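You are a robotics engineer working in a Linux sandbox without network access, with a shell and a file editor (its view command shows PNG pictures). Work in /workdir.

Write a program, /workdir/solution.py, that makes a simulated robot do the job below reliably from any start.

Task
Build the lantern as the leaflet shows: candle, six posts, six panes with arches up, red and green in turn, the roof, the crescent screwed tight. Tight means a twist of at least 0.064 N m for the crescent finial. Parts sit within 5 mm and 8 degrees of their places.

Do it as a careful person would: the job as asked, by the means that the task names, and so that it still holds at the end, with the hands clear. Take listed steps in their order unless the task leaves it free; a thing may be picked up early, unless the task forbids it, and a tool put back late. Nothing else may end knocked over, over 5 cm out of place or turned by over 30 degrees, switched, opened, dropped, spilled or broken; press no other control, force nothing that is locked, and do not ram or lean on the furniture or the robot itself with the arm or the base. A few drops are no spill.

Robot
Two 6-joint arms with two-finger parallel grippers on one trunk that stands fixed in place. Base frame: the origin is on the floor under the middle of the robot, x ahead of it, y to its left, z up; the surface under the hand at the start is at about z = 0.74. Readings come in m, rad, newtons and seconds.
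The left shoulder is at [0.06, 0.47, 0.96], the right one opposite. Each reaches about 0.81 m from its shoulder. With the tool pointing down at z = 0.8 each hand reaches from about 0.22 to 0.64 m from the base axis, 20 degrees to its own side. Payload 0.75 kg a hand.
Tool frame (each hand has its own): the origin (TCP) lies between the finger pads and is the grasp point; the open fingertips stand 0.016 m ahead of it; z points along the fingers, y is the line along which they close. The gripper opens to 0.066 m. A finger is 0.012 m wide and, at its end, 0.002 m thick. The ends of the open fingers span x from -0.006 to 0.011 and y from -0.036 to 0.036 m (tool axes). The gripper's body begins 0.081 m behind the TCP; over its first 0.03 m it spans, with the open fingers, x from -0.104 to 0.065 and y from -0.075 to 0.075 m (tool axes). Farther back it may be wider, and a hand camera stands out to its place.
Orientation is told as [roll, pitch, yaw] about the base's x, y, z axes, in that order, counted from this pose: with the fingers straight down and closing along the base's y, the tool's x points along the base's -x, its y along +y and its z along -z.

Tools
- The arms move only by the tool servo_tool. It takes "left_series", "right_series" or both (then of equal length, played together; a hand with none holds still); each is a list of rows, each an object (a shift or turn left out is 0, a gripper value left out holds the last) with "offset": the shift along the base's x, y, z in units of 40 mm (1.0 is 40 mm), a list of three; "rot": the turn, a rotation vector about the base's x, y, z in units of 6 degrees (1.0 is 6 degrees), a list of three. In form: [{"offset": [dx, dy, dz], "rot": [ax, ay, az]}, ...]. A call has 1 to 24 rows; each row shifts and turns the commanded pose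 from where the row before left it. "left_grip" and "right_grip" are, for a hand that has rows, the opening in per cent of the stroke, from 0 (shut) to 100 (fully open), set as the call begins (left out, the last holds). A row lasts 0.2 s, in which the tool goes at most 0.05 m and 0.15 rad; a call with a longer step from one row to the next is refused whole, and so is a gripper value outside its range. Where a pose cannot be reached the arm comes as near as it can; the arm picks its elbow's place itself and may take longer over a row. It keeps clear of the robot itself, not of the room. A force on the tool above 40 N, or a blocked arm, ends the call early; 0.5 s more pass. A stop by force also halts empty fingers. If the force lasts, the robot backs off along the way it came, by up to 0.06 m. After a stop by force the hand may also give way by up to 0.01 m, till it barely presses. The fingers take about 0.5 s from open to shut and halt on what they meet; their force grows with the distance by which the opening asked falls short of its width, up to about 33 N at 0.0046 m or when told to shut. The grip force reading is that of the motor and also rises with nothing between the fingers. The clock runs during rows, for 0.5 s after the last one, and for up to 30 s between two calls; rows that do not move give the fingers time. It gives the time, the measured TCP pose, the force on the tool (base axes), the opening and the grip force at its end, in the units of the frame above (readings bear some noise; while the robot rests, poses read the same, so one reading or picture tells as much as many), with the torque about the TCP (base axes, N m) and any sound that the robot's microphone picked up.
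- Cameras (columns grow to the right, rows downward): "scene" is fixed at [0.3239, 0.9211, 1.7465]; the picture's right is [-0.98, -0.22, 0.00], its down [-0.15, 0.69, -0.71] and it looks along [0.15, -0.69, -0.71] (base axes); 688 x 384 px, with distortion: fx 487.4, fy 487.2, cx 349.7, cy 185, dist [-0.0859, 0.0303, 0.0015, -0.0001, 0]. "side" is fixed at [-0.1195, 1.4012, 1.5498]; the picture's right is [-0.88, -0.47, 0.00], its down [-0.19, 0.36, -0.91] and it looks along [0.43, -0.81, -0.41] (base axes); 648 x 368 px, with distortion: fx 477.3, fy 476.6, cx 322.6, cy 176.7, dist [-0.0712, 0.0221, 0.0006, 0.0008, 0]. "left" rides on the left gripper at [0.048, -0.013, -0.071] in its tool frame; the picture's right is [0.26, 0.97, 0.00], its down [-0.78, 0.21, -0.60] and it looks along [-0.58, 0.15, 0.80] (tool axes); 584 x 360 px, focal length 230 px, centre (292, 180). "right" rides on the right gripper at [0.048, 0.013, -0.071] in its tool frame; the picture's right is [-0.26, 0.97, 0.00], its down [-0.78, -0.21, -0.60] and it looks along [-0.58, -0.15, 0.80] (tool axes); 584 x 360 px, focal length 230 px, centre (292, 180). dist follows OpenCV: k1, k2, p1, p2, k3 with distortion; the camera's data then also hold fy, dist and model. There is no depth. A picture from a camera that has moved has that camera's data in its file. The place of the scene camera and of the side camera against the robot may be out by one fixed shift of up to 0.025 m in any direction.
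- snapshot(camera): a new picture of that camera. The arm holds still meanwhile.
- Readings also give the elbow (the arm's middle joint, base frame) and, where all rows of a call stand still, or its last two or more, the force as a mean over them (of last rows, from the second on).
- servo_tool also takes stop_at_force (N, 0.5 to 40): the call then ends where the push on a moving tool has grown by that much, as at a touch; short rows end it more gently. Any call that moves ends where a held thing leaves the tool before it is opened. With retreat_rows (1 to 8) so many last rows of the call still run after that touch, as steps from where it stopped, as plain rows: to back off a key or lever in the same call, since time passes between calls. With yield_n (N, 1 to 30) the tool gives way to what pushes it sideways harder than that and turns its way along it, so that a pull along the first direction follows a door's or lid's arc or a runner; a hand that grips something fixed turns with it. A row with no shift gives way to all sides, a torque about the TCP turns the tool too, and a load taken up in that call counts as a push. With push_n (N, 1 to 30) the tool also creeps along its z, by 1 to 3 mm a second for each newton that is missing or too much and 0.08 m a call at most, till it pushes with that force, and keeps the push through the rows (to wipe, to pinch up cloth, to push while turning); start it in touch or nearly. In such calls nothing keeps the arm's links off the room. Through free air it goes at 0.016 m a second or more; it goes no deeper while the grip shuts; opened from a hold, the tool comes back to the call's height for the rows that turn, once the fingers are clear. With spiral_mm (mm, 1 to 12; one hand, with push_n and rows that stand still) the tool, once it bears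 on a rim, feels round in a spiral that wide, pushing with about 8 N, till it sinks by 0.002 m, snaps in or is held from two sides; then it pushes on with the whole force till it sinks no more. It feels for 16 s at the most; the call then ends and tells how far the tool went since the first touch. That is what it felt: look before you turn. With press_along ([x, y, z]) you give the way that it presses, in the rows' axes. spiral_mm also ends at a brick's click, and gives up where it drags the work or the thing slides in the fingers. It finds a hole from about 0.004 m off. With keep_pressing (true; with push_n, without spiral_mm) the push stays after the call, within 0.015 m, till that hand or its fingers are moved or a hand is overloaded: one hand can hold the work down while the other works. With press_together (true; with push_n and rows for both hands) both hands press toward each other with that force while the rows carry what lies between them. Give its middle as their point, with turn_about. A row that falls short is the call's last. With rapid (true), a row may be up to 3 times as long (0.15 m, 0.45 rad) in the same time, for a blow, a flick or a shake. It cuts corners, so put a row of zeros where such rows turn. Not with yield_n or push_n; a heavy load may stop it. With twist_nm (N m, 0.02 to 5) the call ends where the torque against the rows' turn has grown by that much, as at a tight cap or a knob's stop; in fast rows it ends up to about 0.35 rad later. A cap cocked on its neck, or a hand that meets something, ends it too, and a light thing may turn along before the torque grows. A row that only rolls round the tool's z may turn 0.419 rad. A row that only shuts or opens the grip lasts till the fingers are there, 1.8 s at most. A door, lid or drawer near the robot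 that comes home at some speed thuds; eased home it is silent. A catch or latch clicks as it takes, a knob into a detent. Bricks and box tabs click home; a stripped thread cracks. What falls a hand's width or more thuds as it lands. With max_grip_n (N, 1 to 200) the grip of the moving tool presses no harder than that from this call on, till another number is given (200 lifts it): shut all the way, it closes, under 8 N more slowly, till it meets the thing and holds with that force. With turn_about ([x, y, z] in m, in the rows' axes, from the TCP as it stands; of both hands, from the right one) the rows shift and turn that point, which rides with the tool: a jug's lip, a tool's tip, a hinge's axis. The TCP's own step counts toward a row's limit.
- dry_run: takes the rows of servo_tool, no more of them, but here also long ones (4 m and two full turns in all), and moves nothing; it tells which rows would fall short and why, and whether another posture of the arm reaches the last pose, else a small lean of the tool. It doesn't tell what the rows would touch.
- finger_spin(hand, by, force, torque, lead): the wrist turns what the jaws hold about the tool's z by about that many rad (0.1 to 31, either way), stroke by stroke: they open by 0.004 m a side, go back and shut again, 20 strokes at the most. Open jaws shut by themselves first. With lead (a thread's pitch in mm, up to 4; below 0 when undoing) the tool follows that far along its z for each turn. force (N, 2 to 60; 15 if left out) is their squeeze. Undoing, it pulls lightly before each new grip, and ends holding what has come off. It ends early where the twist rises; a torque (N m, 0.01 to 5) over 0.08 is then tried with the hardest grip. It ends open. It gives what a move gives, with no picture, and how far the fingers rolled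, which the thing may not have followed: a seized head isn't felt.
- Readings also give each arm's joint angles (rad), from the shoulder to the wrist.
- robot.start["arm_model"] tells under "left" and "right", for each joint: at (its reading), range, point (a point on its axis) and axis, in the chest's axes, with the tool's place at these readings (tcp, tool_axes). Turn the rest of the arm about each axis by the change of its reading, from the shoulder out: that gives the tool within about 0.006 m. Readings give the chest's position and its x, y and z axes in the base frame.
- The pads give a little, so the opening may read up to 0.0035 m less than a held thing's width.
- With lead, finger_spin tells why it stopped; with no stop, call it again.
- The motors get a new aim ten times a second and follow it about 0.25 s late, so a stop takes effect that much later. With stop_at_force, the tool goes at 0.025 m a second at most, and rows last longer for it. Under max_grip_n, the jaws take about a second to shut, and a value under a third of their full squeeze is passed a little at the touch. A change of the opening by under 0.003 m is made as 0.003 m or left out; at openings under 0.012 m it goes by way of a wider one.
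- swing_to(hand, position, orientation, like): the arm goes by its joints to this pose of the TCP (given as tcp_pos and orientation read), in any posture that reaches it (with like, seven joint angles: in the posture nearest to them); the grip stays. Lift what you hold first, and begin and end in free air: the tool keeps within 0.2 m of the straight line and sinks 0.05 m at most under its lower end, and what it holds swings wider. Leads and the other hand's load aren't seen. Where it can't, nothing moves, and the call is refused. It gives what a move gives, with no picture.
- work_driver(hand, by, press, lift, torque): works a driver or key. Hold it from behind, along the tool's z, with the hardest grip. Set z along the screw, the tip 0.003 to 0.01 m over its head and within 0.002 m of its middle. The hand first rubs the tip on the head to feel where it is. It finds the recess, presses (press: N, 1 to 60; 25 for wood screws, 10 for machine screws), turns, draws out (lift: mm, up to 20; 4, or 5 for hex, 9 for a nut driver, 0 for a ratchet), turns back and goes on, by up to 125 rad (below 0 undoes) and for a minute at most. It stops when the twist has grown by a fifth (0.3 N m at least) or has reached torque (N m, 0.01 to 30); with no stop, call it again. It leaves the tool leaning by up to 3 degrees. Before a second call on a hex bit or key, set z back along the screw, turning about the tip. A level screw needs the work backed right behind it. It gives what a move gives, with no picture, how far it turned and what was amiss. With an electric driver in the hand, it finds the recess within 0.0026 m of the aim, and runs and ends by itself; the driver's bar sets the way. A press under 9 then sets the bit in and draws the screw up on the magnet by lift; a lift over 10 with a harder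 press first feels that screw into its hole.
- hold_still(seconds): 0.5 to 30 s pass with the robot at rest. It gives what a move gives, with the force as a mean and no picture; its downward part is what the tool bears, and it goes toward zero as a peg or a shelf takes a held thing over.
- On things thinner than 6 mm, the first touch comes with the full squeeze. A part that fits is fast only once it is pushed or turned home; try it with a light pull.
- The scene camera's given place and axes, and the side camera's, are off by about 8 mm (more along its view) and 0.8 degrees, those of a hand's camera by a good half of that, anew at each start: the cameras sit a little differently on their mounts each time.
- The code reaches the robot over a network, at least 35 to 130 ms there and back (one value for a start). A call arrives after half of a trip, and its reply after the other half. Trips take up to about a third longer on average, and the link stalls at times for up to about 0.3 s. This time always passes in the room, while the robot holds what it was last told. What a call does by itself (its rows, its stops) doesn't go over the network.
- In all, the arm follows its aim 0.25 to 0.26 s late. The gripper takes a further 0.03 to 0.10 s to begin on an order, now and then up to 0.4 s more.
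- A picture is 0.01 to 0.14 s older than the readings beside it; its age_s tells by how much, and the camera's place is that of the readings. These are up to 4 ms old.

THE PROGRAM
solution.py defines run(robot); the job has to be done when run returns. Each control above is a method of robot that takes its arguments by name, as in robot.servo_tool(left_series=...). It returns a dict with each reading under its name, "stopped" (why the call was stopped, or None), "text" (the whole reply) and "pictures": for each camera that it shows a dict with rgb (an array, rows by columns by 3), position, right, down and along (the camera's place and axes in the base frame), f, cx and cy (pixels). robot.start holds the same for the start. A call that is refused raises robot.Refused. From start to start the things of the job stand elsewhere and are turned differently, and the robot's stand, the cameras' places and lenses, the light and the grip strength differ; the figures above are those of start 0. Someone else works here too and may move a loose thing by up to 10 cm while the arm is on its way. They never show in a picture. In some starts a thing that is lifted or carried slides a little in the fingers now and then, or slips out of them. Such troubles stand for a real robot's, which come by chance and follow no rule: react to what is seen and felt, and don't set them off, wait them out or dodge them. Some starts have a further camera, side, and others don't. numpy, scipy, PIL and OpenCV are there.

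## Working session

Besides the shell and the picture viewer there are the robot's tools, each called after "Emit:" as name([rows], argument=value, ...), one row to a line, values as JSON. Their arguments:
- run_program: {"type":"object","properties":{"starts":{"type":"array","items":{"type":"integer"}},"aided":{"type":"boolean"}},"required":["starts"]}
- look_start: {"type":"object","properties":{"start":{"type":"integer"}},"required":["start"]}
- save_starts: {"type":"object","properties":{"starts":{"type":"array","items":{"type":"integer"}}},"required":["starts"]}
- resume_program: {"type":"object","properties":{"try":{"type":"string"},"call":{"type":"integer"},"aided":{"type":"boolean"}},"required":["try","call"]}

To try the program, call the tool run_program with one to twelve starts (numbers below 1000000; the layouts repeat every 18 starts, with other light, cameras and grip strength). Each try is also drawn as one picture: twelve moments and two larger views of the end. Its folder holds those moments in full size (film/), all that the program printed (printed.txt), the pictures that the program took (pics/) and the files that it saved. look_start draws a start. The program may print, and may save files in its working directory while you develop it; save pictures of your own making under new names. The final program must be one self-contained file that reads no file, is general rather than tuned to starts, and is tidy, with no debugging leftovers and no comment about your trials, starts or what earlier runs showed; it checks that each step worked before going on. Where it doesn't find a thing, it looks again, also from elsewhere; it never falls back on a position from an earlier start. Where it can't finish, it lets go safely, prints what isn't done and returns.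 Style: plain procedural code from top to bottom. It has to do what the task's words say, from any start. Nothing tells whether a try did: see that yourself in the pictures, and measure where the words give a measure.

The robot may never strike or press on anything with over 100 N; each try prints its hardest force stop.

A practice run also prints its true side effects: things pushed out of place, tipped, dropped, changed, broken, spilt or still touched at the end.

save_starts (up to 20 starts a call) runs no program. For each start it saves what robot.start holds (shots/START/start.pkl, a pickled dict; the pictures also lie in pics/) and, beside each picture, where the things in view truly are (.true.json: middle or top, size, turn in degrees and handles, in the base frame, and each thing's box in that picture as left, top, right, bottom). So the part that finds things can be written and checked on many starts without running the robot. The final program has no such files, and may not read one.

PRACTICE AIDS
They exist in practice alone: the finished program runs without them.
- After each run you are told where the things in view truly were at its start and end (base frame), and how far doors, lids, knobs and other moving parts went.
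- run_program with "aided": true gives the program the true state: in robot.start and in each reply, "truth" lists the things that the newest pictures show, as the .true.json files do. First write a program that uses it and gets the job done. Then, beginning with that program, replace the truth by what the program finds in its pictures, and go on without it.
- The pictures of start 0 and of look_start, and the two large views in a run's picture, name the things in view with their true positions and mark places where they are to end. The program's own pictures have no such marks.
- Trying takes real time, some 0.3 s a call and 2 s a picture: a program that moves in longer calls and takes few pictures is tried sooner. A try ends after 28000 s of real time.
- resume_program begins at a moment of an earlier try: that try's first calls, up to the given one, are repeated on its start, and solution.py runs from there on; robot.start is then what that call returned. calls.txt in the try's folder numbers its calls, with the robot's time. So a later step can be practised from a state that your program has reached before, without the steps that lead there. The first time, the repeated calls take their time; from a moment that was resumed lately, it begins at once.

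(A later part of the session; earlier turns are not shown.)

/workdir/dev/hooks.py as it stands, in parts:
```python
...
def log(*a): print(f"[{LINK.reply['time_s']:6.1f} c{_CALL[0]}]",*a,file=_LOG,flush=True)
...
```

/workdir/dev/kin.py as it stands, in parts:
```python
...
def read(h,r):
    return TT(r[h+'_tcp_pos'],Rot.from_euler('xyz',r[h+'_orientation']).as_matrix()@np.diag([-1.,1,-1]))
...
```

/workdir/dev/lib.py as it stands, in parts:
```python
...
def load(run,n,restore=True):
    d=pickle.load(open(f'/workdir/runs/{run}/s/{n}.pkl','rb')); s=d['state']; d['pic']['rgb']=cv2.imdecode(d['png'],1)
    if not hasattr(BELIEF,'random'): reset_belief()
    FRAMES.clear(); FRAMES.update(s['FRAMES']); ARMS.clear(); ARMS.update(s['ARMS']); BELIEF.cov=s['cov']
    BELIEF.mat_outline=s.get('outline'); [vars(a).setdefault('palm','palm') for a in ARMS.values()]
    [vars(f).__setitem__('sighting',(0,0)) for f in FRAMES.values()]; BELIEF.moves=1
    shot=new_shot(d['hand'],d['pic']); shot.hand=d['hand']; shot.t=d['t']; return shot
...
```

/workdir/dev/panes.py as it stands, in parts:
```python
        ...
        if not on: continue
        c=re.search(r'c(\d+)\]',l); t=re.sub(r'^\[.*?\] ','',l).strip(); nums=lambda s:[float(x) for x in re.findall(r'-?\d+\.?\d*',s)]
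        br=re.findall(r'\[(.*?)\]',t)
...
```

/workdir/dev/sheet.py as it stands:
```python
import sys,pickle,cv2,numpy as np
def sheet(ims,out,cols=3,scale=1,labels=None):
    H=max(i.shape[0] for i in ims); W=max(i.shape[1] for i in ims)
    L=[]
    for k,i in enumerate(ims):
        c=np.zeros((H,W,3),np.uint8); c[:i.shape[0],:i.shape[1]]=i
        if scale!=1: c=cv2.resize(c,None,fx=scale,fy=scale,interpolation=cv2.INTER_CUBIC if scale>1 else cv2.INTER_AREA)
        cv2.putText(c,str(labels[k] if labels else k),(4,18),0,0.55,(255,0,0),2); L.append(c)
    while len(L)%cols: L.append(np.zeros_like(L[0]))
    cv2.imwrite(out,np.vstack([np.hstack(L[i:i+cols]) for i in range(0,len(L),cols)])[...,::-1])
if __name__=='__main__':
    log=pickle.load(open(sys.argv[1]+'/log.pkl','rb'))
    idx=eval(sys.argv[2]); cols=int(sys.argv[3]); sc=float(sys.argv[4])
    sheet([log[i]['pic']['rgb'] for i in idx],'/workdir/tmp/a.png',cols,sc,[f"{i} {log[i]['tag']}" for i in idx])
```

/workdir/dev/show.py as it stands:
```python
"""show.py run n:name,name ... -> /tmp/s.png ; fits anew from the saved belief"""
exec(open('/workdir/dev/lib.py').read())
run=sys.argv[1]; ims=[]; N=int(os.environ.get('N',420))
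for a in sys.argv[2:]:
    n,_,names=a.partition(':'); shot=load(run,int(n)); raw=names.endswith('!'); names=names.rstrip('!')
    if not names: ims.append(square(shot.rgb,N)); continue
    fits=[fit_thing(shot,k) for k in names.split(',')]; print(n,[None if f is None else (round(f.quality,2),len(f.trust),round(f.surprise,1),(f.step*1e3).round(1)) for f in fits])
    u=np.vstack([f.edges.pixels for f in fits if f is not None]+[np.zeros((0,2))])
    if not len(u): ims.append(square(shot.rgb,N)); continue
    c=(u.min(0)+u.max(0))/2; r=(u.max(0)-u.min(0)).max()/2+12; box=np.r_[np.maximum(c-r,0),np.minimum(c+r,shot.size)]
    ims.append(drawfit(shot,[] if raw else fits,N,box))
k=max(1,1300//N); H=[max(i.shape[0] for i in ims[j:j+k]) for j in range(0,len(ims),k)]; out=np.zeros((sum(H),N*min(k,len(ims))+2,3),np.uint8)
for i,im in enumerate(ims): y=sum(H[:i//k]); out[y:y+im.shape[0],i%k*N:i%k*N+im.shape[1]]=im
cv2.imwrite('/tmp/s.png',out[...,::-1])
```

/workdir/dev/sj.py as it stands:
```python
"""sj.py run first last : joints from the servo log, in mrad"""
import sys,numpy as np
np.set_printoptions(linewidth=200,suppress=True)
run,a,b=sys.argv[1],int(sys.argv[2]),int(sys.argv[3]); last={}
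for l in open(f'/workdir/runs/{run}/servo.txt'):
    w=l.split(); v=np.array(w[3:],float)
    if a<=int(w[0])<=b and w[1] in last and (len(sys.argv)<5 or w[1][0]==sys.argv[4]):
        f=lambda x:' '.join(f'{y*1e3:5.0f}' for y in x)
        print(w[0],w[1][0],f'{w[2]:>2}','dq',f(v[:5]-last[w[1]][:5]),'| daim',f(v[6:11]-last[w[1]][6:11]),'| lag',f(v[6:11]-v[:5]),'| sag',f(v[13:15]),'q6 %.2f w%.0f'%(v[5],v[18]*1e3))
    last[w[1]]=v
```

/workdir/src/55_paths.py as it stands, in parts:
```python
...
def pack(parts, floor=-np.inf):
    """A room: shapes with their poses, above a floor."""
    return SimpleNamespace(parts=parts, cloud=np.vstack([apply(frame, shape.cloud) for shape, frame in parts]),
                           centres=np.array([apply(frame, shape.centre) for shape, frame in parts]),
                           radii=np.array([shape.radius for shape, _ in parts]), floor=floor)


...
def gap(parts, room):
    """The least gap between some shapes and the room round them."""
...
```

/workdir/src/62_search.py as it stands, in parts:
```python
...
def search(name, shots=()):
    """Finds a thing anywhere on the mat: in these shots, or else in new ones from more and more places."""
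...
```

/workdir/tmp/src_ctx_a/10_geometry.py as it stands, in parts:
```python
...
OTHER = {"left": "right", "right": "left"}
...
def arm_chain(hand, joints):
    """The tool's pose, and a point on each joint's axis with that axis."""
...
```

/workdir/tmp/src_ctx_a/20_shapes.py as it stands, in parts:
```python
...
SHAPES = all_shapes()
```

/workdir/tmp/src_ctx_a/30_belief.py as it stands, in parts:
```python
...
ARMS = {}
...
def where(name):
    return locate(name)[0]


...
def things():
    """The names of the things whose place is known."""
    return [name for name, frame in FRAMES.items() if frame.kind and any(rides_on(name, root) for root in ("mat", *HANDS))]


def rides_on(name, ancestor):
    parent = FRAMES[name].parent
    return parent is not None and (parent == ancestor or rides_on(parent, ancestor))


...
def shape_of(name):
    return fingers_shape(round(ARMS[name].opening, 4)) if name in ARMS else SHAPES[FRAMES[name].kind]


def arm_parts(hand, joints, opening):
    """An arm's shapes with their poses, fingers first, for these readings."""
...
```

```bash
cd /workdir; cat > dev/c8.py <<'EOF'
exec(open('/workdir/dev/lib.py').read())
run=sys.argv[1]; shot=load(run,int(sys.argv[2])); hand=sys.argv[3]; o=OTHER[hand]
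P=arm_parts(hand,ARMS[hand].joints,ARMS[hand].opening)
for k,p in zip(('fingers','palm','forearm','upper'),P):
    g={n:gap([p],pack([(shape_of(n),where(n))])) for n in things() if not rides_on(n,hand)}
    g.update({o+' '+k2:gap([p],pack([q])) for k2,q in zip(('fingers','palm','forearm','upper'),arm_parts(o,ARMS[o].joints,ARMS[o].opening))}); g['stand']=gap([p],pack([(SHAPES['stand'],np.eye(4))]))
    print(k,{n:round(float(v)*1e3,1) for n,v in g.items() if v<.029})
print(ARMS[hand].joints,ARMS[o].joints,where(hand)[:3,3],where(o)[:3,3])
EOF
python3 dev/c8.py 039_start205 168 right; python3 dev/sj.py 039_start205 594 609 r | tail -8;  python3 dev/show.py 039_start205 167 168 168:"pane 1"
```

```text
fingers {'post 3': 18.3, 'post 4': 18.6, 'pane 4': 26.7}
palm {'left fingers': 22.3}
forearm {}
upper {}
[ 1.0463  0.5916  1.2989 -0.0143  1.2337  1.1888] [-1.55    0.4848  1.6125  1.0971  0.7438 -1.6606] [ 0.3119 -0.0381  0.882 ] [ 0.1944 -0.0699  0.9175]
602 r  2 dq     0     0    -0     0     0 | daim     1     0     0     0     2 | lag     4    -2   -17    -1    10 | sag     6   -18 q6 1.18 w2
603 r  2 dq     5    -2     5    -2   -16 | daim     2     0    24     0   -30 | lag     1    -1     2     1    -4 | sag     6   -18 q6 1.19 w2
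604 r  2 dq    -2     0    -1     2     8 | daim   -10    -1   -13     0    24 | lag    -7    -1   -10    -1    12 | sag     6   -18 q6 1.19 w2
605 r  2 dq    -3     0    -0     3     5 | daim    -3     0    -1     0     3 | lag    -7    -1   -11    -4    10 | sag     6   -18 q6 1.19 w2
606 r  2 dq     0    -2     4     1   -15 | daim    -1     3    15    -1   -28 | lag    -9     4    -0    -5    -4 | sag     6   -18 q6 1.18 w2
607 r  2 dq     0    -2     3    -1     0 | daim     8    -5   -11     4    16 | lag    -1     1   -15    -0    12 | sag     6   -18 q6 1.18 w2
608 r  2 dq     0     0    -1    -1     3 | daim     1    -2     0     0    -9 | lag    -0    -2   -14     1     0 | sag     6   -18 q6 1.18 w2
609 r  2 dq     1     9   -16     2     3 | daim     2    16   -16     0    -2 | lag     0     5   -14    -1    -5 | sag     6   -18 q6 1.19 w2
168 [(np.float64(0.7), 32, np.float64(2.7), array([  0.3,  -1.9,   0.5, -16.2,  -2.9,  -4.3]))]
```

View /tmp/s.png

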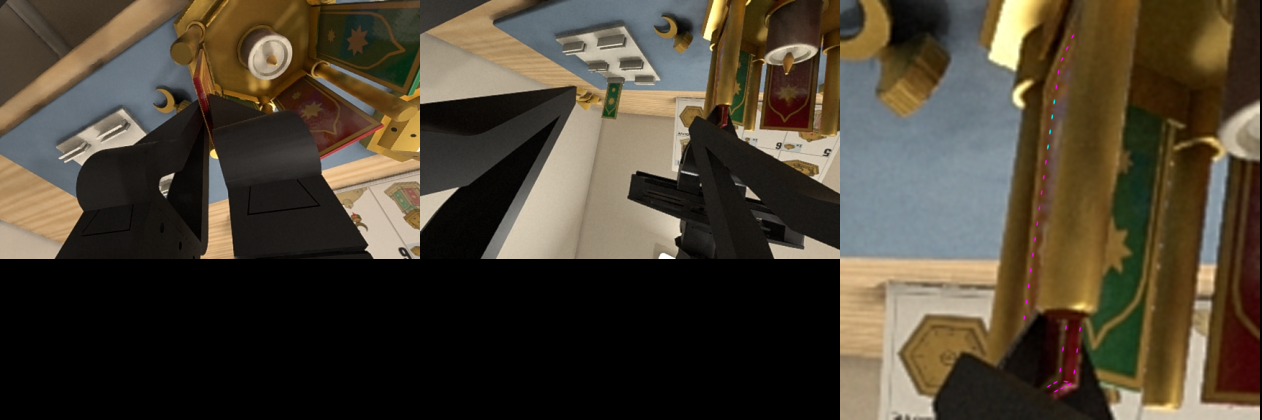

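```bash
cd /workdir; awk -F'[][ ]+' '$2>895 && $2<975' runs/039_start206/log.txt | grep -v "TRUTH\|seat" | cut -c1-150 | tail -32; grep -h "detect" runs/039*/log.txt | awk '{k=$(NF-1); a[k]=a[k]" "$NF} END{for(k in a)print k":"a[k]}'
```

```text
[ 900.0 c733]   shot 201 right crescent 0.78/141/s2.8
[ 900.0 c733] pick crescent right lean 0.27 [2.21 8.25 6.71] [ 0.42  0.82  1.29 -0.01  0.76 -1.24]
[ 902.1 c735]   shot 202 right crescent 0.79/128/s1.4
[ 905.8 c738] at grip crescent [ 0.13  0.57 -0.6   3.66 -1.47  1.58]
[ 906.7 c739] gripped 25.4 26.4
[ 908.3 c741]   shot 203 right crescent 0.77/96/s1.0
[ 908.3 c741] handover crescent [ 0.  0. 41.] [ 0.55  0.37  1.66  1.34  1.39 -2.01] [-1.06  0.34  1.3  -0.11  0.86  1.25]
[ 920.5 c745]   shot 204 left crescent 0.81/95/s0.6
[ 923.1 c747]   shot 205 left crescent 0.79/90/s1.7
[ 926.7 c750] at grip crescent [ 0.56 -2.25  2.92 12.15  6.79  1.69]
[ 927.7 c751] gripped 5.5 3.0
[ 930.2 c753] TROUBLE start_thread the left hand missed the crescent
[ 940.4 c760]   shot 206 left base 0.71/268/s1.6
[ 940.4 c760] handover crescent [ 0.  0. 41.] [ 0.6   0.33  1.57  1.33  1.02 -2.08] [-0.92  0.26  1.39 -0.19  0.7   1.81]
[ 946.4 c763]   shot 207 left crescent 0.75/101/s1.4
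[ 951.4 c765]   shot 208 left crescent 0.74/88/s0.7
[ 954.8 c768] at grip crescent [-0.5  -1.94  1.37  6.53 -0.61 -4.1 ]
[ 955.7 c769] gripped 2.3 3.0
[ 958.4 c772]   shot 209 left crescent 0.74/62/s0.9
[ 958.4 c773]   shot 210 right crescent 0.76/107/s1.4
[ 968.0 c776]   shot 211 left roof 0.72/272/s1.3
[ 968.0 c776]   shot 211 left crescent 0.83/63/s1.9
[ 971.7 c778]   shot 212 right roof 0.78/335/s1.2
[ 971.7 c778]   shot 212 right crescent 0.86/102/s1.1
[ 973.8 c781]   shot 213 left roof 0.75/246/s0.8
[ 973.8 c781]   shot 213 left crescent 0.80/63/s1.2
[ 973.8 c782]   shot 214 right roof 0.78/333/s1.2
[ 973.8 c782]   shot 214 right crescent 0.86/99/s1.1
[ 973.8 c782] hover [-0.05 -0.16 15.42]
crescent: 0.78 0.81 0.8 0.76 0.79 0.78 0.87 0.84 0.76 0.84 0.48 0.5 0.56 0.49 0.5 0.47 0.5 0.5 0.5 0.83 0.83
base: 0.82 0.73 0.8 0.82 0.81 0.77 0.79 0.72 0.8 0.72 0.81 0.78 0.83 0.79 0.82 0.79 0.81 0.81 0.79 0.82 0.8 0.82 0.81 0.82 0.81 0.8 0.81
candle: 0.78 0.77 0.79 0.73 0.77 0.71 0.75 0.76 0.79 0.79 0.78 0.79 0.77
roof: 0.78 0.72 0.19 0.75 0.77 0.77 0.77 0.72 0.76 0.75 0.74 0.79 0.78 0.78 0.79 0.76 0.77
2: 0 0.45 0.44 0.48 0.44 0.42 0.37 0.55 0 0 0.33 0.55 0.42 0.42 0.54 0.54 0 0 0.35 0.49 0.41 0.4 0.4 0.52 0 0 0.37 0.47 0.42 0.42 0.45 0.53
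rack: 0.7 0.66 0.76 0.82 0.74 0.87 0.82 0.79 0.76 0.84 0.81 0.85 0.8 0.83 0.81 0.81 0.79 0.83 0.82 0.88 0.79 0.87 0.78 0.88 0.75 0.78
```

```bash
cd /workdir; cat > dev/c9.py <<'EOF'
"""where a hand was, relative to its last grip, at each slip-out"""
exec(open('/workdir/dev/lib.py').read())
import re
for f in sorted(glob.glob('/workdir/runs/'+sys.argv[1]+'*/log.txt')):
    L=open(f).read().split('\n')
    for i,l in enumerate(L):
        if 'STOPPED' in l and 'left the tool' in l:
            c=int(re.search(r'c(\d+)\]',l)[1]); g=[k for k in L[:i] if 'gripped' in k][-1]; cg=int(re.search(r'c(\d+)\]',g)[1]); nm=[k for k in L[:i] if 'at grip' in k][-1].split('at grip')[1].split('[')[0]
            if 'base' in nm: continue
            h='left' if 'left hand' in l else 'right'; S=[x.split() for x in open(f.replace('log','servo')) if x.split()[1]==h]
            P=[(int(w[0]),int(w[2]),arm_chain(h,np.array(w[3:9],float))[0][:3,3]) for w in S if cg<=int(w[0])<=c+1]
            print(f[14:-8],nm,re.search(r'row \d+',l)[0],'thud' if 'thud' in L[i+1] else '',[(a,n,(1e3*(p-P[0][2])).round().tolist()) for a,n,p in P[1:]])
EOF
python3 dev/c9.py 03; grep -n "left the tool" -r runs/*/printed.txt runs/*/calls.txt 2>/dev/null | cut -c1-200 | head; sed -n 855,858p runs/039_start204/calls.txt | cut -c1-300; ls runs/039_start204 runs/039_start204/film | head -40 | tr '\n' ' '
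```

```text
034_start29  candle  row 6  [(37, 5, [-1.0, 1.0, 27.0]), (40, 44, [4.0, -2.0, 81.0])]
039_start204  roof  row 6 thud [(853, 4, [-1.0, -1.0, 26.0]), (857, 14, [-59.0, -159.0, 173.0])]
039_start207  post 2  row 4  [(269, 4, [-0.0, 1.0, 29.0])]
039_start209  roof  row 6 thud [(690, 5, [-0.0, 0.0, 23.0]), (693, 14, [-50.0, 32.0, 173.0])]
runs/034_start29/printed.txt:1:FAILED <run_path>.Trouble: stopped in row 6 (left hand): the held thing left the tool; the commanded pose is now the measured one
855 1027.7 s servo_tool
856 1030.3 s servo_tool
857 1031.1 s swing_to
858 1032.1 s servo_tool
runs/039_start204: calls.txt cp_base.pkl cp_candle.pkl cp_panes.pkl cp_posts.pkl cp_roof.pkl cp_started.pkl cp_survey.pkl cp_tight.pkl film film.png log.txt pics printed.txt s servo.txt solution.py  runs/039_start204/film: 00_0s.png 01_50s.png 02_100s.png 03_165s.png 04_231s.png 05_362s.png 06_496s.png 07_720s.png 08_846s.png 09_1043s.png 10_1219s.png 11_1475s.png 
```

```bash
cd /workdir; ls src dev; wc -l src/*; cat src/10_geometry* src/20_shapes*
```

```text
dev:
__pycache__
build.py
c1.py
c2.py
c3.py
c4.py
c5.py
c6.py
c7.py
c8.py
c9.py
dry.py
dryall.sh
e1.py
e10.py
e11.py
e12.py
e13.py
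e14.py
e15.py
e16.py
e17.py
e18.py
e2.py
e3.py
e4.py
e5.py
e6.py
e7.py
e8.py
e9.py
ed.py
ex.py
exh.py
full.py
hooks.py
kin.py
lenses.pkl
lib.py
ls.sh
panes.py
plot.py
replay.py
setd.py
shape.py
shapefit.py
sheet.py
show.py
sj.py
sv.py
sw.py
t1.py
t10.py
t11.py
t12.py
t13.py
t14.py
t15.py
t16.py
t17.py
t18.py
t19.py
t2.py
t20.py
t21.py
t22.py
t23.py
t24.py
t25.py
t26.py
t27.py
t28.py
t29.py
t3.py
t30.py
t31.py
t32.py
t33.py
t34.py
t35.py
t36.py
t37.py
t38.py
t4.py
t5.py
t6.py
t7.py
t8.py
tail.py
tw.py
vis.py
why.py
zoom.py

src:
10_geometry.py
20_shapes.py
30_belief.py
40_vision.py
50_motion.py
55_paths.py
60_views.py
62_search.py
65_grips.py
70_handling.py
80_steps.py
85_screw.py
90_run.py
   128 src/10_geometry.py
   304 src/20_shapes.py
   172 src/30_belief.py
   217 src/40_vision.py
   182 src/50_motion.py
   139 src/55_paths.py
    70 src/60_views.py
   237 src/62_search.py
   127 src/65_grips.py
   114 src/70_handling.py
   315 src/80_steps.py
   177 src/85_screw.py
    98 src/90_run.py
  2280 total
"""Builds the lantern: candle, six posts, six panes, the roof and the crescent.

The hand cameras fit edge models of the parts to their pictures. One Kalman filter takes these
fits and keeps the poses of all parts together with the errors of the arms' own readings.
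Every step is planned from that belief, looked at before it is done and checked afterwards.
Lengths are in metres and angles in radians; a pose is a 4 x 4 matrix.
"""
from contextlib import suppress
from functools import lru_cache
from itertools import islice, product
from types import SimpleNamespace

import cv2
import numpy as np
from scipy.sparse.csgraph import dijkstra
from scipy.spatial.transform import Rotation

# ---------------------------------------------------------------- poses

X, Y, Z = np.eye(3)


def turn(vector):
    return cv2.Rodrigues(np.asarray(vector, float))[0]


def turn_vector(matrix):
    return Rotation.from_matrix(matrix).as_rotvec()


def pose(place=(0, 0, 0), axes=np.eye(3)):
    result = np.eye(4)
    result[:3, 3] = place
    result[:3, :3] = axes
    return result


def shift(x=0.0, y=0.0, z=0.0):
    return pose((x, y, z))


def spin(axis, angle):
    return pose(axes=turn(axis * angle))


def inverse(frame):
    return pose(-frame[:3, :3].T @ frame[:3, 3], frame[:3, :3].T)


def apply(frame, points):
    return points @ frame[:3, :3].T + frame[:3, 3]


def from_step(step):
    """The pose of a step: three shifts and a rotation vector."""
    return pose(step[:3], turn(step[3:]))


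def to_step(frame):
    return np.r_[frame[:3, 3], turn_vector(frame[:3, :3])]


def adjoint(frame):
    """Turns small steps in the frame's own axes into steps in its parent's axes."""
    result = np.zeros((6, 6))
    result[:3, :3] = result[3:, 3:] = frame[:3, :3]
    result[:3, 3:] = np.cross(frame[:3, 3], frame[:3, :3].T).T
    return result


def length(vectors):
    return np.linalg.norm(vectors, axis=-1)


def unit(vectors):
    return vectors / np.maximum(length(vectors), 1e-12)[..., None]


def heading(vector):
    return np.arctan2(vector[1], vector[0])


def wrap(angle, period=2 * np.pi):
    return (angle + period / 2) % period - period / 2


# ---------------------------------------------------------------- arm kinematics

HANDS = ("left", "right")
SIDE = {"left": 1, "right": -1}
OTHER = {"left": "right", "right": "left"}
SHOULDER = {hand: np.array([0.06, 0.47 * SIDE[hand], 0.96]) for hand in HANDS}
LINKS = np.array([[0, 0, 0], [0, 0, 0], [0.06, 0, 0.3], [0, 0, 0.2], [0, 0, 0.1], [0, 0, 0]])
JOINT_AXES = np.array([Z, Y, Y, Z, Y, Z])
UPPER_ARM, FOREARM, WRIST_TO_TCP = np.hypot(0.06, 0.3), 0.3, 0.1997


def arm_chain(hand, joints):
    """The tool's pose, and a point on each joint's axis with that axis."""
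    place, axes, points, directions = SHOULDER[hand], np.eye(3), [], []
    for link, axis, angle in zip(LINKS, JOINT_AXES, joints):
        place = place + axes @ link
        points.append(place)
        directions.append(axes @ axis)
        axes = axes @ turn(axis * angle)
    return pose(place + WRIST_TO_TCP * axes[:, 2], axes), np.array(points), np.array(directions)


def arm_joints(hand, tool):
    """The joint angles for a tool pose, elbow up; out of reach, those of the stretched arm."""
    wrist = tool[:3, 3] - WRIST_TO_TCP * tool[:3, 2] - SHOULDER[hand]
    crank = np.arctan2(0.06, 0.3)
    bend = np.arccos(np.clip((wrist @ wrist - UPPER_ARM ** 2 - FOREARM ** 2) / (2 * UPPER_ARM * FOREARM), -1, 1))
    shoulder = (np.arctan2(length(wrist[:2]), wrist[2]) - crank
                - np.arctan2(FOREARM * np.sin(bend), UPPER_ARM + FOREARM * np.cos(bend)))
    rest = (turn(Z * heading(wrist)) @ turn(Y * (shoulder + bend + crank))).T @ tool[:3, :3]
    return np.array([heading(wrist), shoulder, bend + crank, heading(rest[:, 2]),
                     np.arccos(np.clip(rest[2, 2], -1, 1)), np.arctan2(rest[2, 1], -rest[2, 0])])


def camera_mount(hand):
    """The hand camera as drawn, in the tool's frame."""
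    side = SIDE[hand]
    along = unit(np.array([-0.5769, 0.1528 * side, 0.8024]))
    down = unit(np.cross(along, [0.256 * side, 0.9666, 0]))
    return pose((0.048, -0.0127 * side, -0.071), np.c_[np.cross(down, along), down, along])


# ---------------------------------------------------------------- shapes of the things
# A shape has edge points to match, round walls whose outline depends on the viewpoint,
# and convex solids that hide what lies behind them.

POST_RADIUS, POST_LENGTH = 0.006, 0.115
PANE_WIDTH, PANE_THICKNESS, PANE_HEIGHT = 0.047, 0.003, 0.112
SOCKET_CIRCLE, BASE_FLOOR, WELL_TOP, SLOT_TOP, SOCKET_TOP = 0.068, 0.012, 0.0187, 0.0255, 0.0316
SLOT_CIRCLE = SOCKET_CIRCLE * np.cos(np.pi / 6)
RACK_FLOOR = 0.008
CANDLE_RADIUS, CANDLE_HEIGHT = 0.019, 0.0467
KNOB_RADIUS, KNOB_TOP, STUD_TOP = 0.0126, 0.078, 0.088
NUT_RADIUS, NUT_HEIGHT = 0.0132, 0.0118

# What a thing's colour adds to the background's, as a direction in red, green and blue.
CONTRAST = {"brass": (0.6, 0.4, -1.0), "white": (0.8, 0.4, -0.2), "wax": (0, 0, 0), "black": (-0.5, -0.5, -0.5),
            "red": (0.5, -0.4, -0.7), "green": (-0.3, 0.3, -0.8)}
DARKER = (-1.0, -1.0, -1.0)


def new_shape(colour):
    return SimpleNamespace(colour=colour, edges=[], rounds=[], solids=[])


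def corners(radius, z, count=6, centre=(0, 0)):
    angles = np.arange(count) * 2 * np.pi / count
    return np.c_[centre[0] + radius * np.cos(angles), centre[1] + radius * np.sin(angles), np.full(count, z)]


def rectangle(x0, x1, y0, y1, z):
    return np.array([[x0, y0, z], [x1, y0, z], [x1, y1, z], [x0, y1, z]])


def add_points(shape, points, along, contrast=(0, 0, 0), normal=Z):
    """Adds edge points; contrast is the change of colour toward their left, seen from the normal's side."""
    along = np.broadcast_to(along, points.shape)
    shape.edges.append(np.c_[points, along, np.cross(normal, along), np.broadcast_to(contrast, points.shape)])


def add_edge(shape, start, end, spacing=0.005, **look):
    count = max(1, round(length(end - start) / spacing))
    add_points(shape, start + np.outer((np.arange(count) + 0.5) / count, end - start), unit(end - start), **look)


def add_outline(shape, outline, spacing=0.005, **look):
    for start, end in zip(outline, np.roll(outline, -1, axis=0)):
        add_edge(shape, start, end, spacing, **look)


def add_circle(shape, radius, z, count=20, centre=(0, 0), **look):
    add_points(shape, corners(radius, z, count, centre), np.cross(Z, corners(1, 0, count)), **look)


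def add_solid(shape, lower, upper):
    """Adds the convex solid between two outlines that run anticlockwise as seen from the upper one."""
    up = np.cross(lower[1] - lower[0], lower[2] - lower[1])
    normals = unit(np.vstack([np.cross(np.roll(lower, -1, axis=0) - lower, upper - lower), up, -up]))
    planes = np.c_[normals, -(normals * np.vstack([lower, upper[0], lower[0]])).sum(1)]
    shape.solids.append((planes, np.vstack([lower, upper])))


def add_block(shape, lower, upper, spacing=0.005):
    """Adds a solid with all its edges."""
    add_solid(shape, lower, upper)
    add_outline(shape, lower, spacing)
    add_outline(shape, upper, spacing)
    for start, end in zip(lower, upper):
        add_edge(shape, start, end, spacing)


def add_round(shape, radius, z0, z1, centre=(0, 0), top_radius=None, spacing=0.004):
    """Adds an upright cylinder or cone."""
    top_radius = top_radius or radius
    count = max(2, round((z1 - z0) / spacing))
    for part in (np.arange(count) + 0.5) / count:
        shape.rounds.append((*centre, z0 + part * (z1 - z0), radius + part * (top_radius - radius),
                             (top_radius - radius) / (z1 - z0)))
    add_solid(shape, corners(radius, z0, 12, centre), corners(top_radius, z1, 12, centre))


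def finish(shape):
    """Packs a shape into arrays, with a cloud of surface points and a sphere round it all."""
    shape.edges = np.vstack(shape.edges or [np.zeros((0, 12))])
    shape.rounds = np.array(shape.rounds).reshape(-1, 5)
    most = max(len(planes) for planes, _ in shape.solids)
    shape.planes = np.array([np.resize(planes, (most, 4)) for planes, _ in shape.solids], np.float32)
    cloud = []
    for _, ends in shape.solids:
        lower, upper = np.split(ends, 2)
        for start, end in zip(np.vstack([lower, lower, upper]), np.vstack([upper, np.roll(lower, 1, 0), np.roll(upper, 1, 0)])):
            cloud.append(np.linspace(start, end, 1 + int(np.ceil(length(end - start) / 0.006))))
    cloud = np.vstack(cloud)
    shape.cloud = cloud[np.unique(np.round(cloud / 0.003), axis=0, return_index=True)[1]]
    shape.vertices = np.vstack([ends for _, ends in shape.solids])
    shape.centre = (cloud.min(0) + cloud.max(0)) / 2
    shape.radius = length(cloud - shape.centre).max()
    return shape


def socket_pose(index):
    return spin(Z, index * np.pi / 3) @ shift(SOCKET_CIRCLE, 0, BASE_FLOOR)


def slot_pose(index):
    """Where a pane stands in the base: its x runs along the slot, its y across."""
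    return spin(Z, (index + 0.5) * np.pi / 3) @ shift(SLOT_CIRCLE, 0, BASE_FLOOR) @ spin(Z, np.pi / 2)


def base_shape():
    shape = new_shape("brass")
    levels = [corners(*level) for level in ((0.094, 0), (0.094, 0.0045), (0.089, 0.0075), (0.089, BASE_FLOOR))]
    for level in levels:
        add_outline(shape, level, 0.007)
    for lower, upper in zip(levels, levels[1:]):
        add_solid(shape, lower, upper)
    for index in range(6):
        centre = socket_pose(index)[:2, 3]
        add_round(shape, 0.0096, BASE_FLOOR, 0.031, centre, spacing=0.005)
        add_circle(shape, 0.0096, SOCKET_TOP, 16, centre)
        add_circle(shape, POST_RADIUS, 0.031, 16, centre, contrast=DARKER)
        for wall in (slot_pose(index), slot_pose(index) @ spin(Z, np.pi)):
            lower, upper = (apply(wall, rectangle(-0.023, 0.023, 0.0016, 0.0046, z)) for z in (0, SLOT_TOP - BASE_FLOOR))
            add_solid(shape, lower, upper)
            add_edge(shape, upper[1], upper[0], 0.007, contrast=DARKER)
            add_edge(shape, upper[2], upper[3], 0.007)
            add_edge(shape, lower[2], lower[3], 0.007)
    add_solid(shape, corners(0.0228, BASE_FLOOR, 12), corners(0.0228, WELL_TOP, 12))
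    add_circle(shape, 0.0206, WELL_TOP, 28)
    add_circle(shape, 0.023, WELL_TOP, 28)
    add_circle(shape, 0.0228, BASE_FLOOR, 28)
    return finish(shape)


def post_shape():
    shape = new_shape("brass")
    add_round(shape, POST_RADIUS, 0, POST_LENGTH)
    add_circle(shape, POST_RADIUS - 0.0003, 0.0003, 16)
    add_circle(shape, POST_RADIUS - 0.0003, POST_LENGTH - 0.0003, 24)
    return finish(shape)


def star(radius, height):
    return corners(1, 0, 16) * np.tile([radius, 0.56 * radius], 8)[:, None] + Y * height


def pane_shape(colour):
    """The pane's x runs along its width; both faces show two stars under an arch, in gold."""
    shape = new_shape(colour)
    x, y = PANE_WIDTH / 2, PANE_THICKNESS / 2
    add_block(shape, rectangle(-x, x, -y, y, 0), rectangle(-x, x, -y, y, PANE_HEIGHT))
    gold = np.array({"red": (0.0, 1.0, 0.0), "green": (1.0, 0.0, 0.0)}[colour])
    half = np.array([[16.55, 12.1, 0], [16.55, 72, 0], [15.3, 79.9, 0], [10.8, 86.6, 0], [3, 92.1, 0], [0, 98.6, 0]]) / 1000
    arch = np.vstack([half, half[-2::-1] * (-1, 1, 1)])
    frame = np.array([[19.6, 84, 0], [19.6, 108, 0], [-19.6, 108, 0], [-19.6, 84, 0]]) / 1000
    for face in (spin(X, np.pi / 2) @ shift(z=y), spin(Z, np.pi) @ spin(X, np.pi / 2) @ shift(z=y)):
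        for outline, contrast in ((star(0.0108, 0.065), gold), (star(0.0061, 0.0336), gold), (arch, -gold)):
            add_outline(shape, apply(face, outline), contrast=contrast, normal=face[:3, 2])
        for start, end in zip(frame, frame[1:]):
            add_edge(shape, apply(face, start), apply(face, end), contrast=-gold, normal=face[:3, 2])
    return finish(shape)


def candle_shape():
    shape = new_shape("wax")
    add_round(shape, CANDLE_RADIUS, 0, CANDLE_HEIGHT)
    add_circle(shape, CANDLE_RADIUS, 0, 32)
    add_circle(shape, 0.0185, CANDLE_HEIGHT, 32)
    add_circle(shape, 0.0148, CANDLE_HEIGHT, 24)
    add_solid(shape, corners(0.004, CANDLE_HEIGHT), corners(0.0025, 0.066))
    return finish(shape)


def roof_shape():
    shape = new_shape("brass")
    add_block(shape, corners(0.0845, 0), corners(0.0845, 0.0164))
    tiers = [corners(*tier) for tier in ((0.07, 0.0164), (0.064, 0.0323), (0.046, 0.0485), (0.016, 0.0605))]
    for lower, upper in zip(tiers, tiers[1:]):
        add_solid(shape, lower, upper)
        add_outline(shape, lower)
        for start, end in zip(lower, upper):
            add_edge(shape, start, end)
    add_round(shape, KNOB_RADIUS, 0.0605, KNOB_TOP, spacing=0.002)
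    add_circle(shape, KNOB_RADIUS, KNOB_TOP, 28)
    add_circle(shape, KNOB_RADIUS, 0.0605, 20)
    add_round(shape, 0.003, KNOB_TOP, STUD_TOP, spacing=0.002)
    add_circle(shape, 0.003, STUD_TOP, 10)
    return finish(shape)


def finial_shape():
    """The nut's hole is at the origin; the crescent lies in the plane y = 0."""
    shape = new_shape("brass")
    add_round(shape, NUT_RADIUS, 0, NUT_HEIGHT, spacing=0.002)
    add_circle(shape, NUT_RADIUS, 0, 32)
    add_circle(shape, 0.003, 0, 12, contrast=DARKER)
    add_circle(shape, NUT_RADIUS, NUT_HEIGHT, 32)
    add_round(shape, 0.0112, NUT_HEIGHT, 0.0195, top_radius=0.0034, spacing=0.002)
    add_round(shape, 0.0034, 0.0195, 0.0217, spacing=0.002)
    centre, hollow = Z * 0.0388, Z * 0.0441
    angles = np.linspace(-2.5, 2.5, 13)
    outer = centre + 0.0171 * np.c_[np.sin(angles), 0 * angles, -np.cos(angles)]
    inner = hollow + 0.0127 * unit(outer - hollow)
    for index in range(12):
        piece = np.array([outer[index], outer[index + 1], inner[index + 1], inner[index]])
        add_solid(shape, piece + Y * 0.0015, piece - Y * 0.0015)
        for face in (piece + Y * 0.0015, piece - Y * 0.0015):
            add_edge(shape, face[0], face[1], 0.003)
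            add_edge(shape, face[2], face[3], 0.003)
    return finish(shape)


POST_PLACES = [shift(x, y, RACK_FLOOR) for x in (-0.03, 0.03) for y in (-0.06, 0, 0.06)]
PANE_PLACES = [shift(x, y, RACK_FLOOR) @ spin(Z, np.pi / 2) for y in (-0.0425, 0.0425) for x in (-0.075, 0, 0.075)]


def post_rack_shape():
    shape = new_shape("white")
    add_block(shape, *(rectangle(-0.05, 0.05, -0.08, 0.08, z) for z in (0, RACK_FLOOR)))
    for place in POST_PLACES:
        add_round(shape, 0.01, RACK_FLOOR, 0.026, place[:2, 3], spacing=0.01)
        add_circle(shape, 0.01, 0.026, 10, place[:2, 3])
    return finish(shape)


def pane_rack_shape():
    shape = new_shape("white")
    add_block(shape, *(rectangle(-0.0947, 0.0947, -0.075, 0.075, z) for z in (0, RACK_FLOOR)))
    for place in PANE_PLACES:
        lower, upper = (apply(place, rectangle(-0.025, 0.025, -0.004, 0.004, z)) for z in (0, 0.016))
        add_solid(shape, lower, upper)
        add_outline(shape, upper, 0.01)
    return finish(shape)


def add_box(shape, x0, x1, y0, y1, z0, z1):
    add_solid(shape, rectangle(x0, x1, y0, y1, z0), rectangle(x0, x1, y0, y1, z1))


@lru_cache(maxsize=None)
def fingers_shape(opening):
    """Both fingers in the tool's frame."""
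    shape = new_shape("black")
    for side in (1, -1):
        root, tip, knuckle, carriage = (
            ((outline + Y * opening / 2) * (1, side, 1))[::side]
            for outline in (rectangle(-0.0248, 0.0215, 0.0058, 0.031, -0.05), rectangle(-0.0015, 0.0088, 0, 0.0002, 0.0159),
                            rectangle(-0.024, 0.03, 0.005, 0.033, -0.047), rectangle(-0.028, 0.038, 0.002, 0.036, -0.082)))
        add_solid(shape, root, tip)
        add_solid(shape, carriage, knuckle)
        add_edge(shape, tip[0], tip[1], 0.001)
        for start, end in zip(root, tip):
            if start[0] > 0 or abs(start[1]) < opening / 2 + 0.01:
                add_edge(shape, 0.6 * start + 0.4 * end, end, 0.002)
    return finish(shape)


def palm_shape():
    """The gripper behind its fingers: rail, camera, the housing opposite, and wrist."""
    shape = new_shape("black")
    add_box(shape, -0.034, 0.036, -0.076, 0.076, -0.12, -0.081)
    add_box(shape, 0.036, 0.068, -0.026, 0.026, -0.095, -0.066)
    add_box(shape, -0.118, -0.034, -0.028, 0.028, -0.15, -0.081)
    add_box(shape, -0.036, 0.036, -0.036, 0.036, -0.23, -0.12)
    return finish(shape)


def turning_palm_shape():
    """The room that the gripper needs to turn about its fingers."""
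    shape = new_shape("black")
    add_solid(shape, corners(0.125, -0.15, 12), corners(0.125, -0.081, 12))
    add_solid(shape, corners(0.075, -0.081, 12), corners(0.075, -0.05, 12))
    add_box(shape, -0.036, 0.036, -0.036, 0.036, -0.23, -0.15)
    return finish(shape)


def limb_shape():
    shape = new_shape("black")
    add_box(shape, -0.035, 0.035, -0.035, 0.035, -0.03, 0.33)
    return finish(shape)


def stand_shape():
    """The beam that carries both arms."""
    shape = new_shape("black")
    add_box(shape, 0.05, 0.215, -0.62, 0.62, 0.78, 0.835)
    return finish(shape)


def leaflet_shape():
    """The room kept free for the leaflet, behind the mat's far edge."""
    shape = new_shape("white")
    add_solid(shape, rectangle(0.04, 0.2, -0.4, 0.4, 0), rectangle(0.09, 0.2, -0.4, 0.4, 0.25))
    return finish(shape)


def all_shapes():
    return {"base": base_shape(), "post": post_shape(), "red pane": pane_shape("red"), "green pane": pane_shape("green"),
            "candle": candle_shape(), "roof": roof_shape(), "crescent": finial_shape(),
            "post rack": post_rack_shape(), "pane rack": pane_rack_shape(), "palm": palm_shape(),
            "turning palm": turning_palm_shape(), "limb": limb_shape(), "stand": stand_shape(), "leaflet": leaflet_shape()}


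SHAPES = all_shapes()
```

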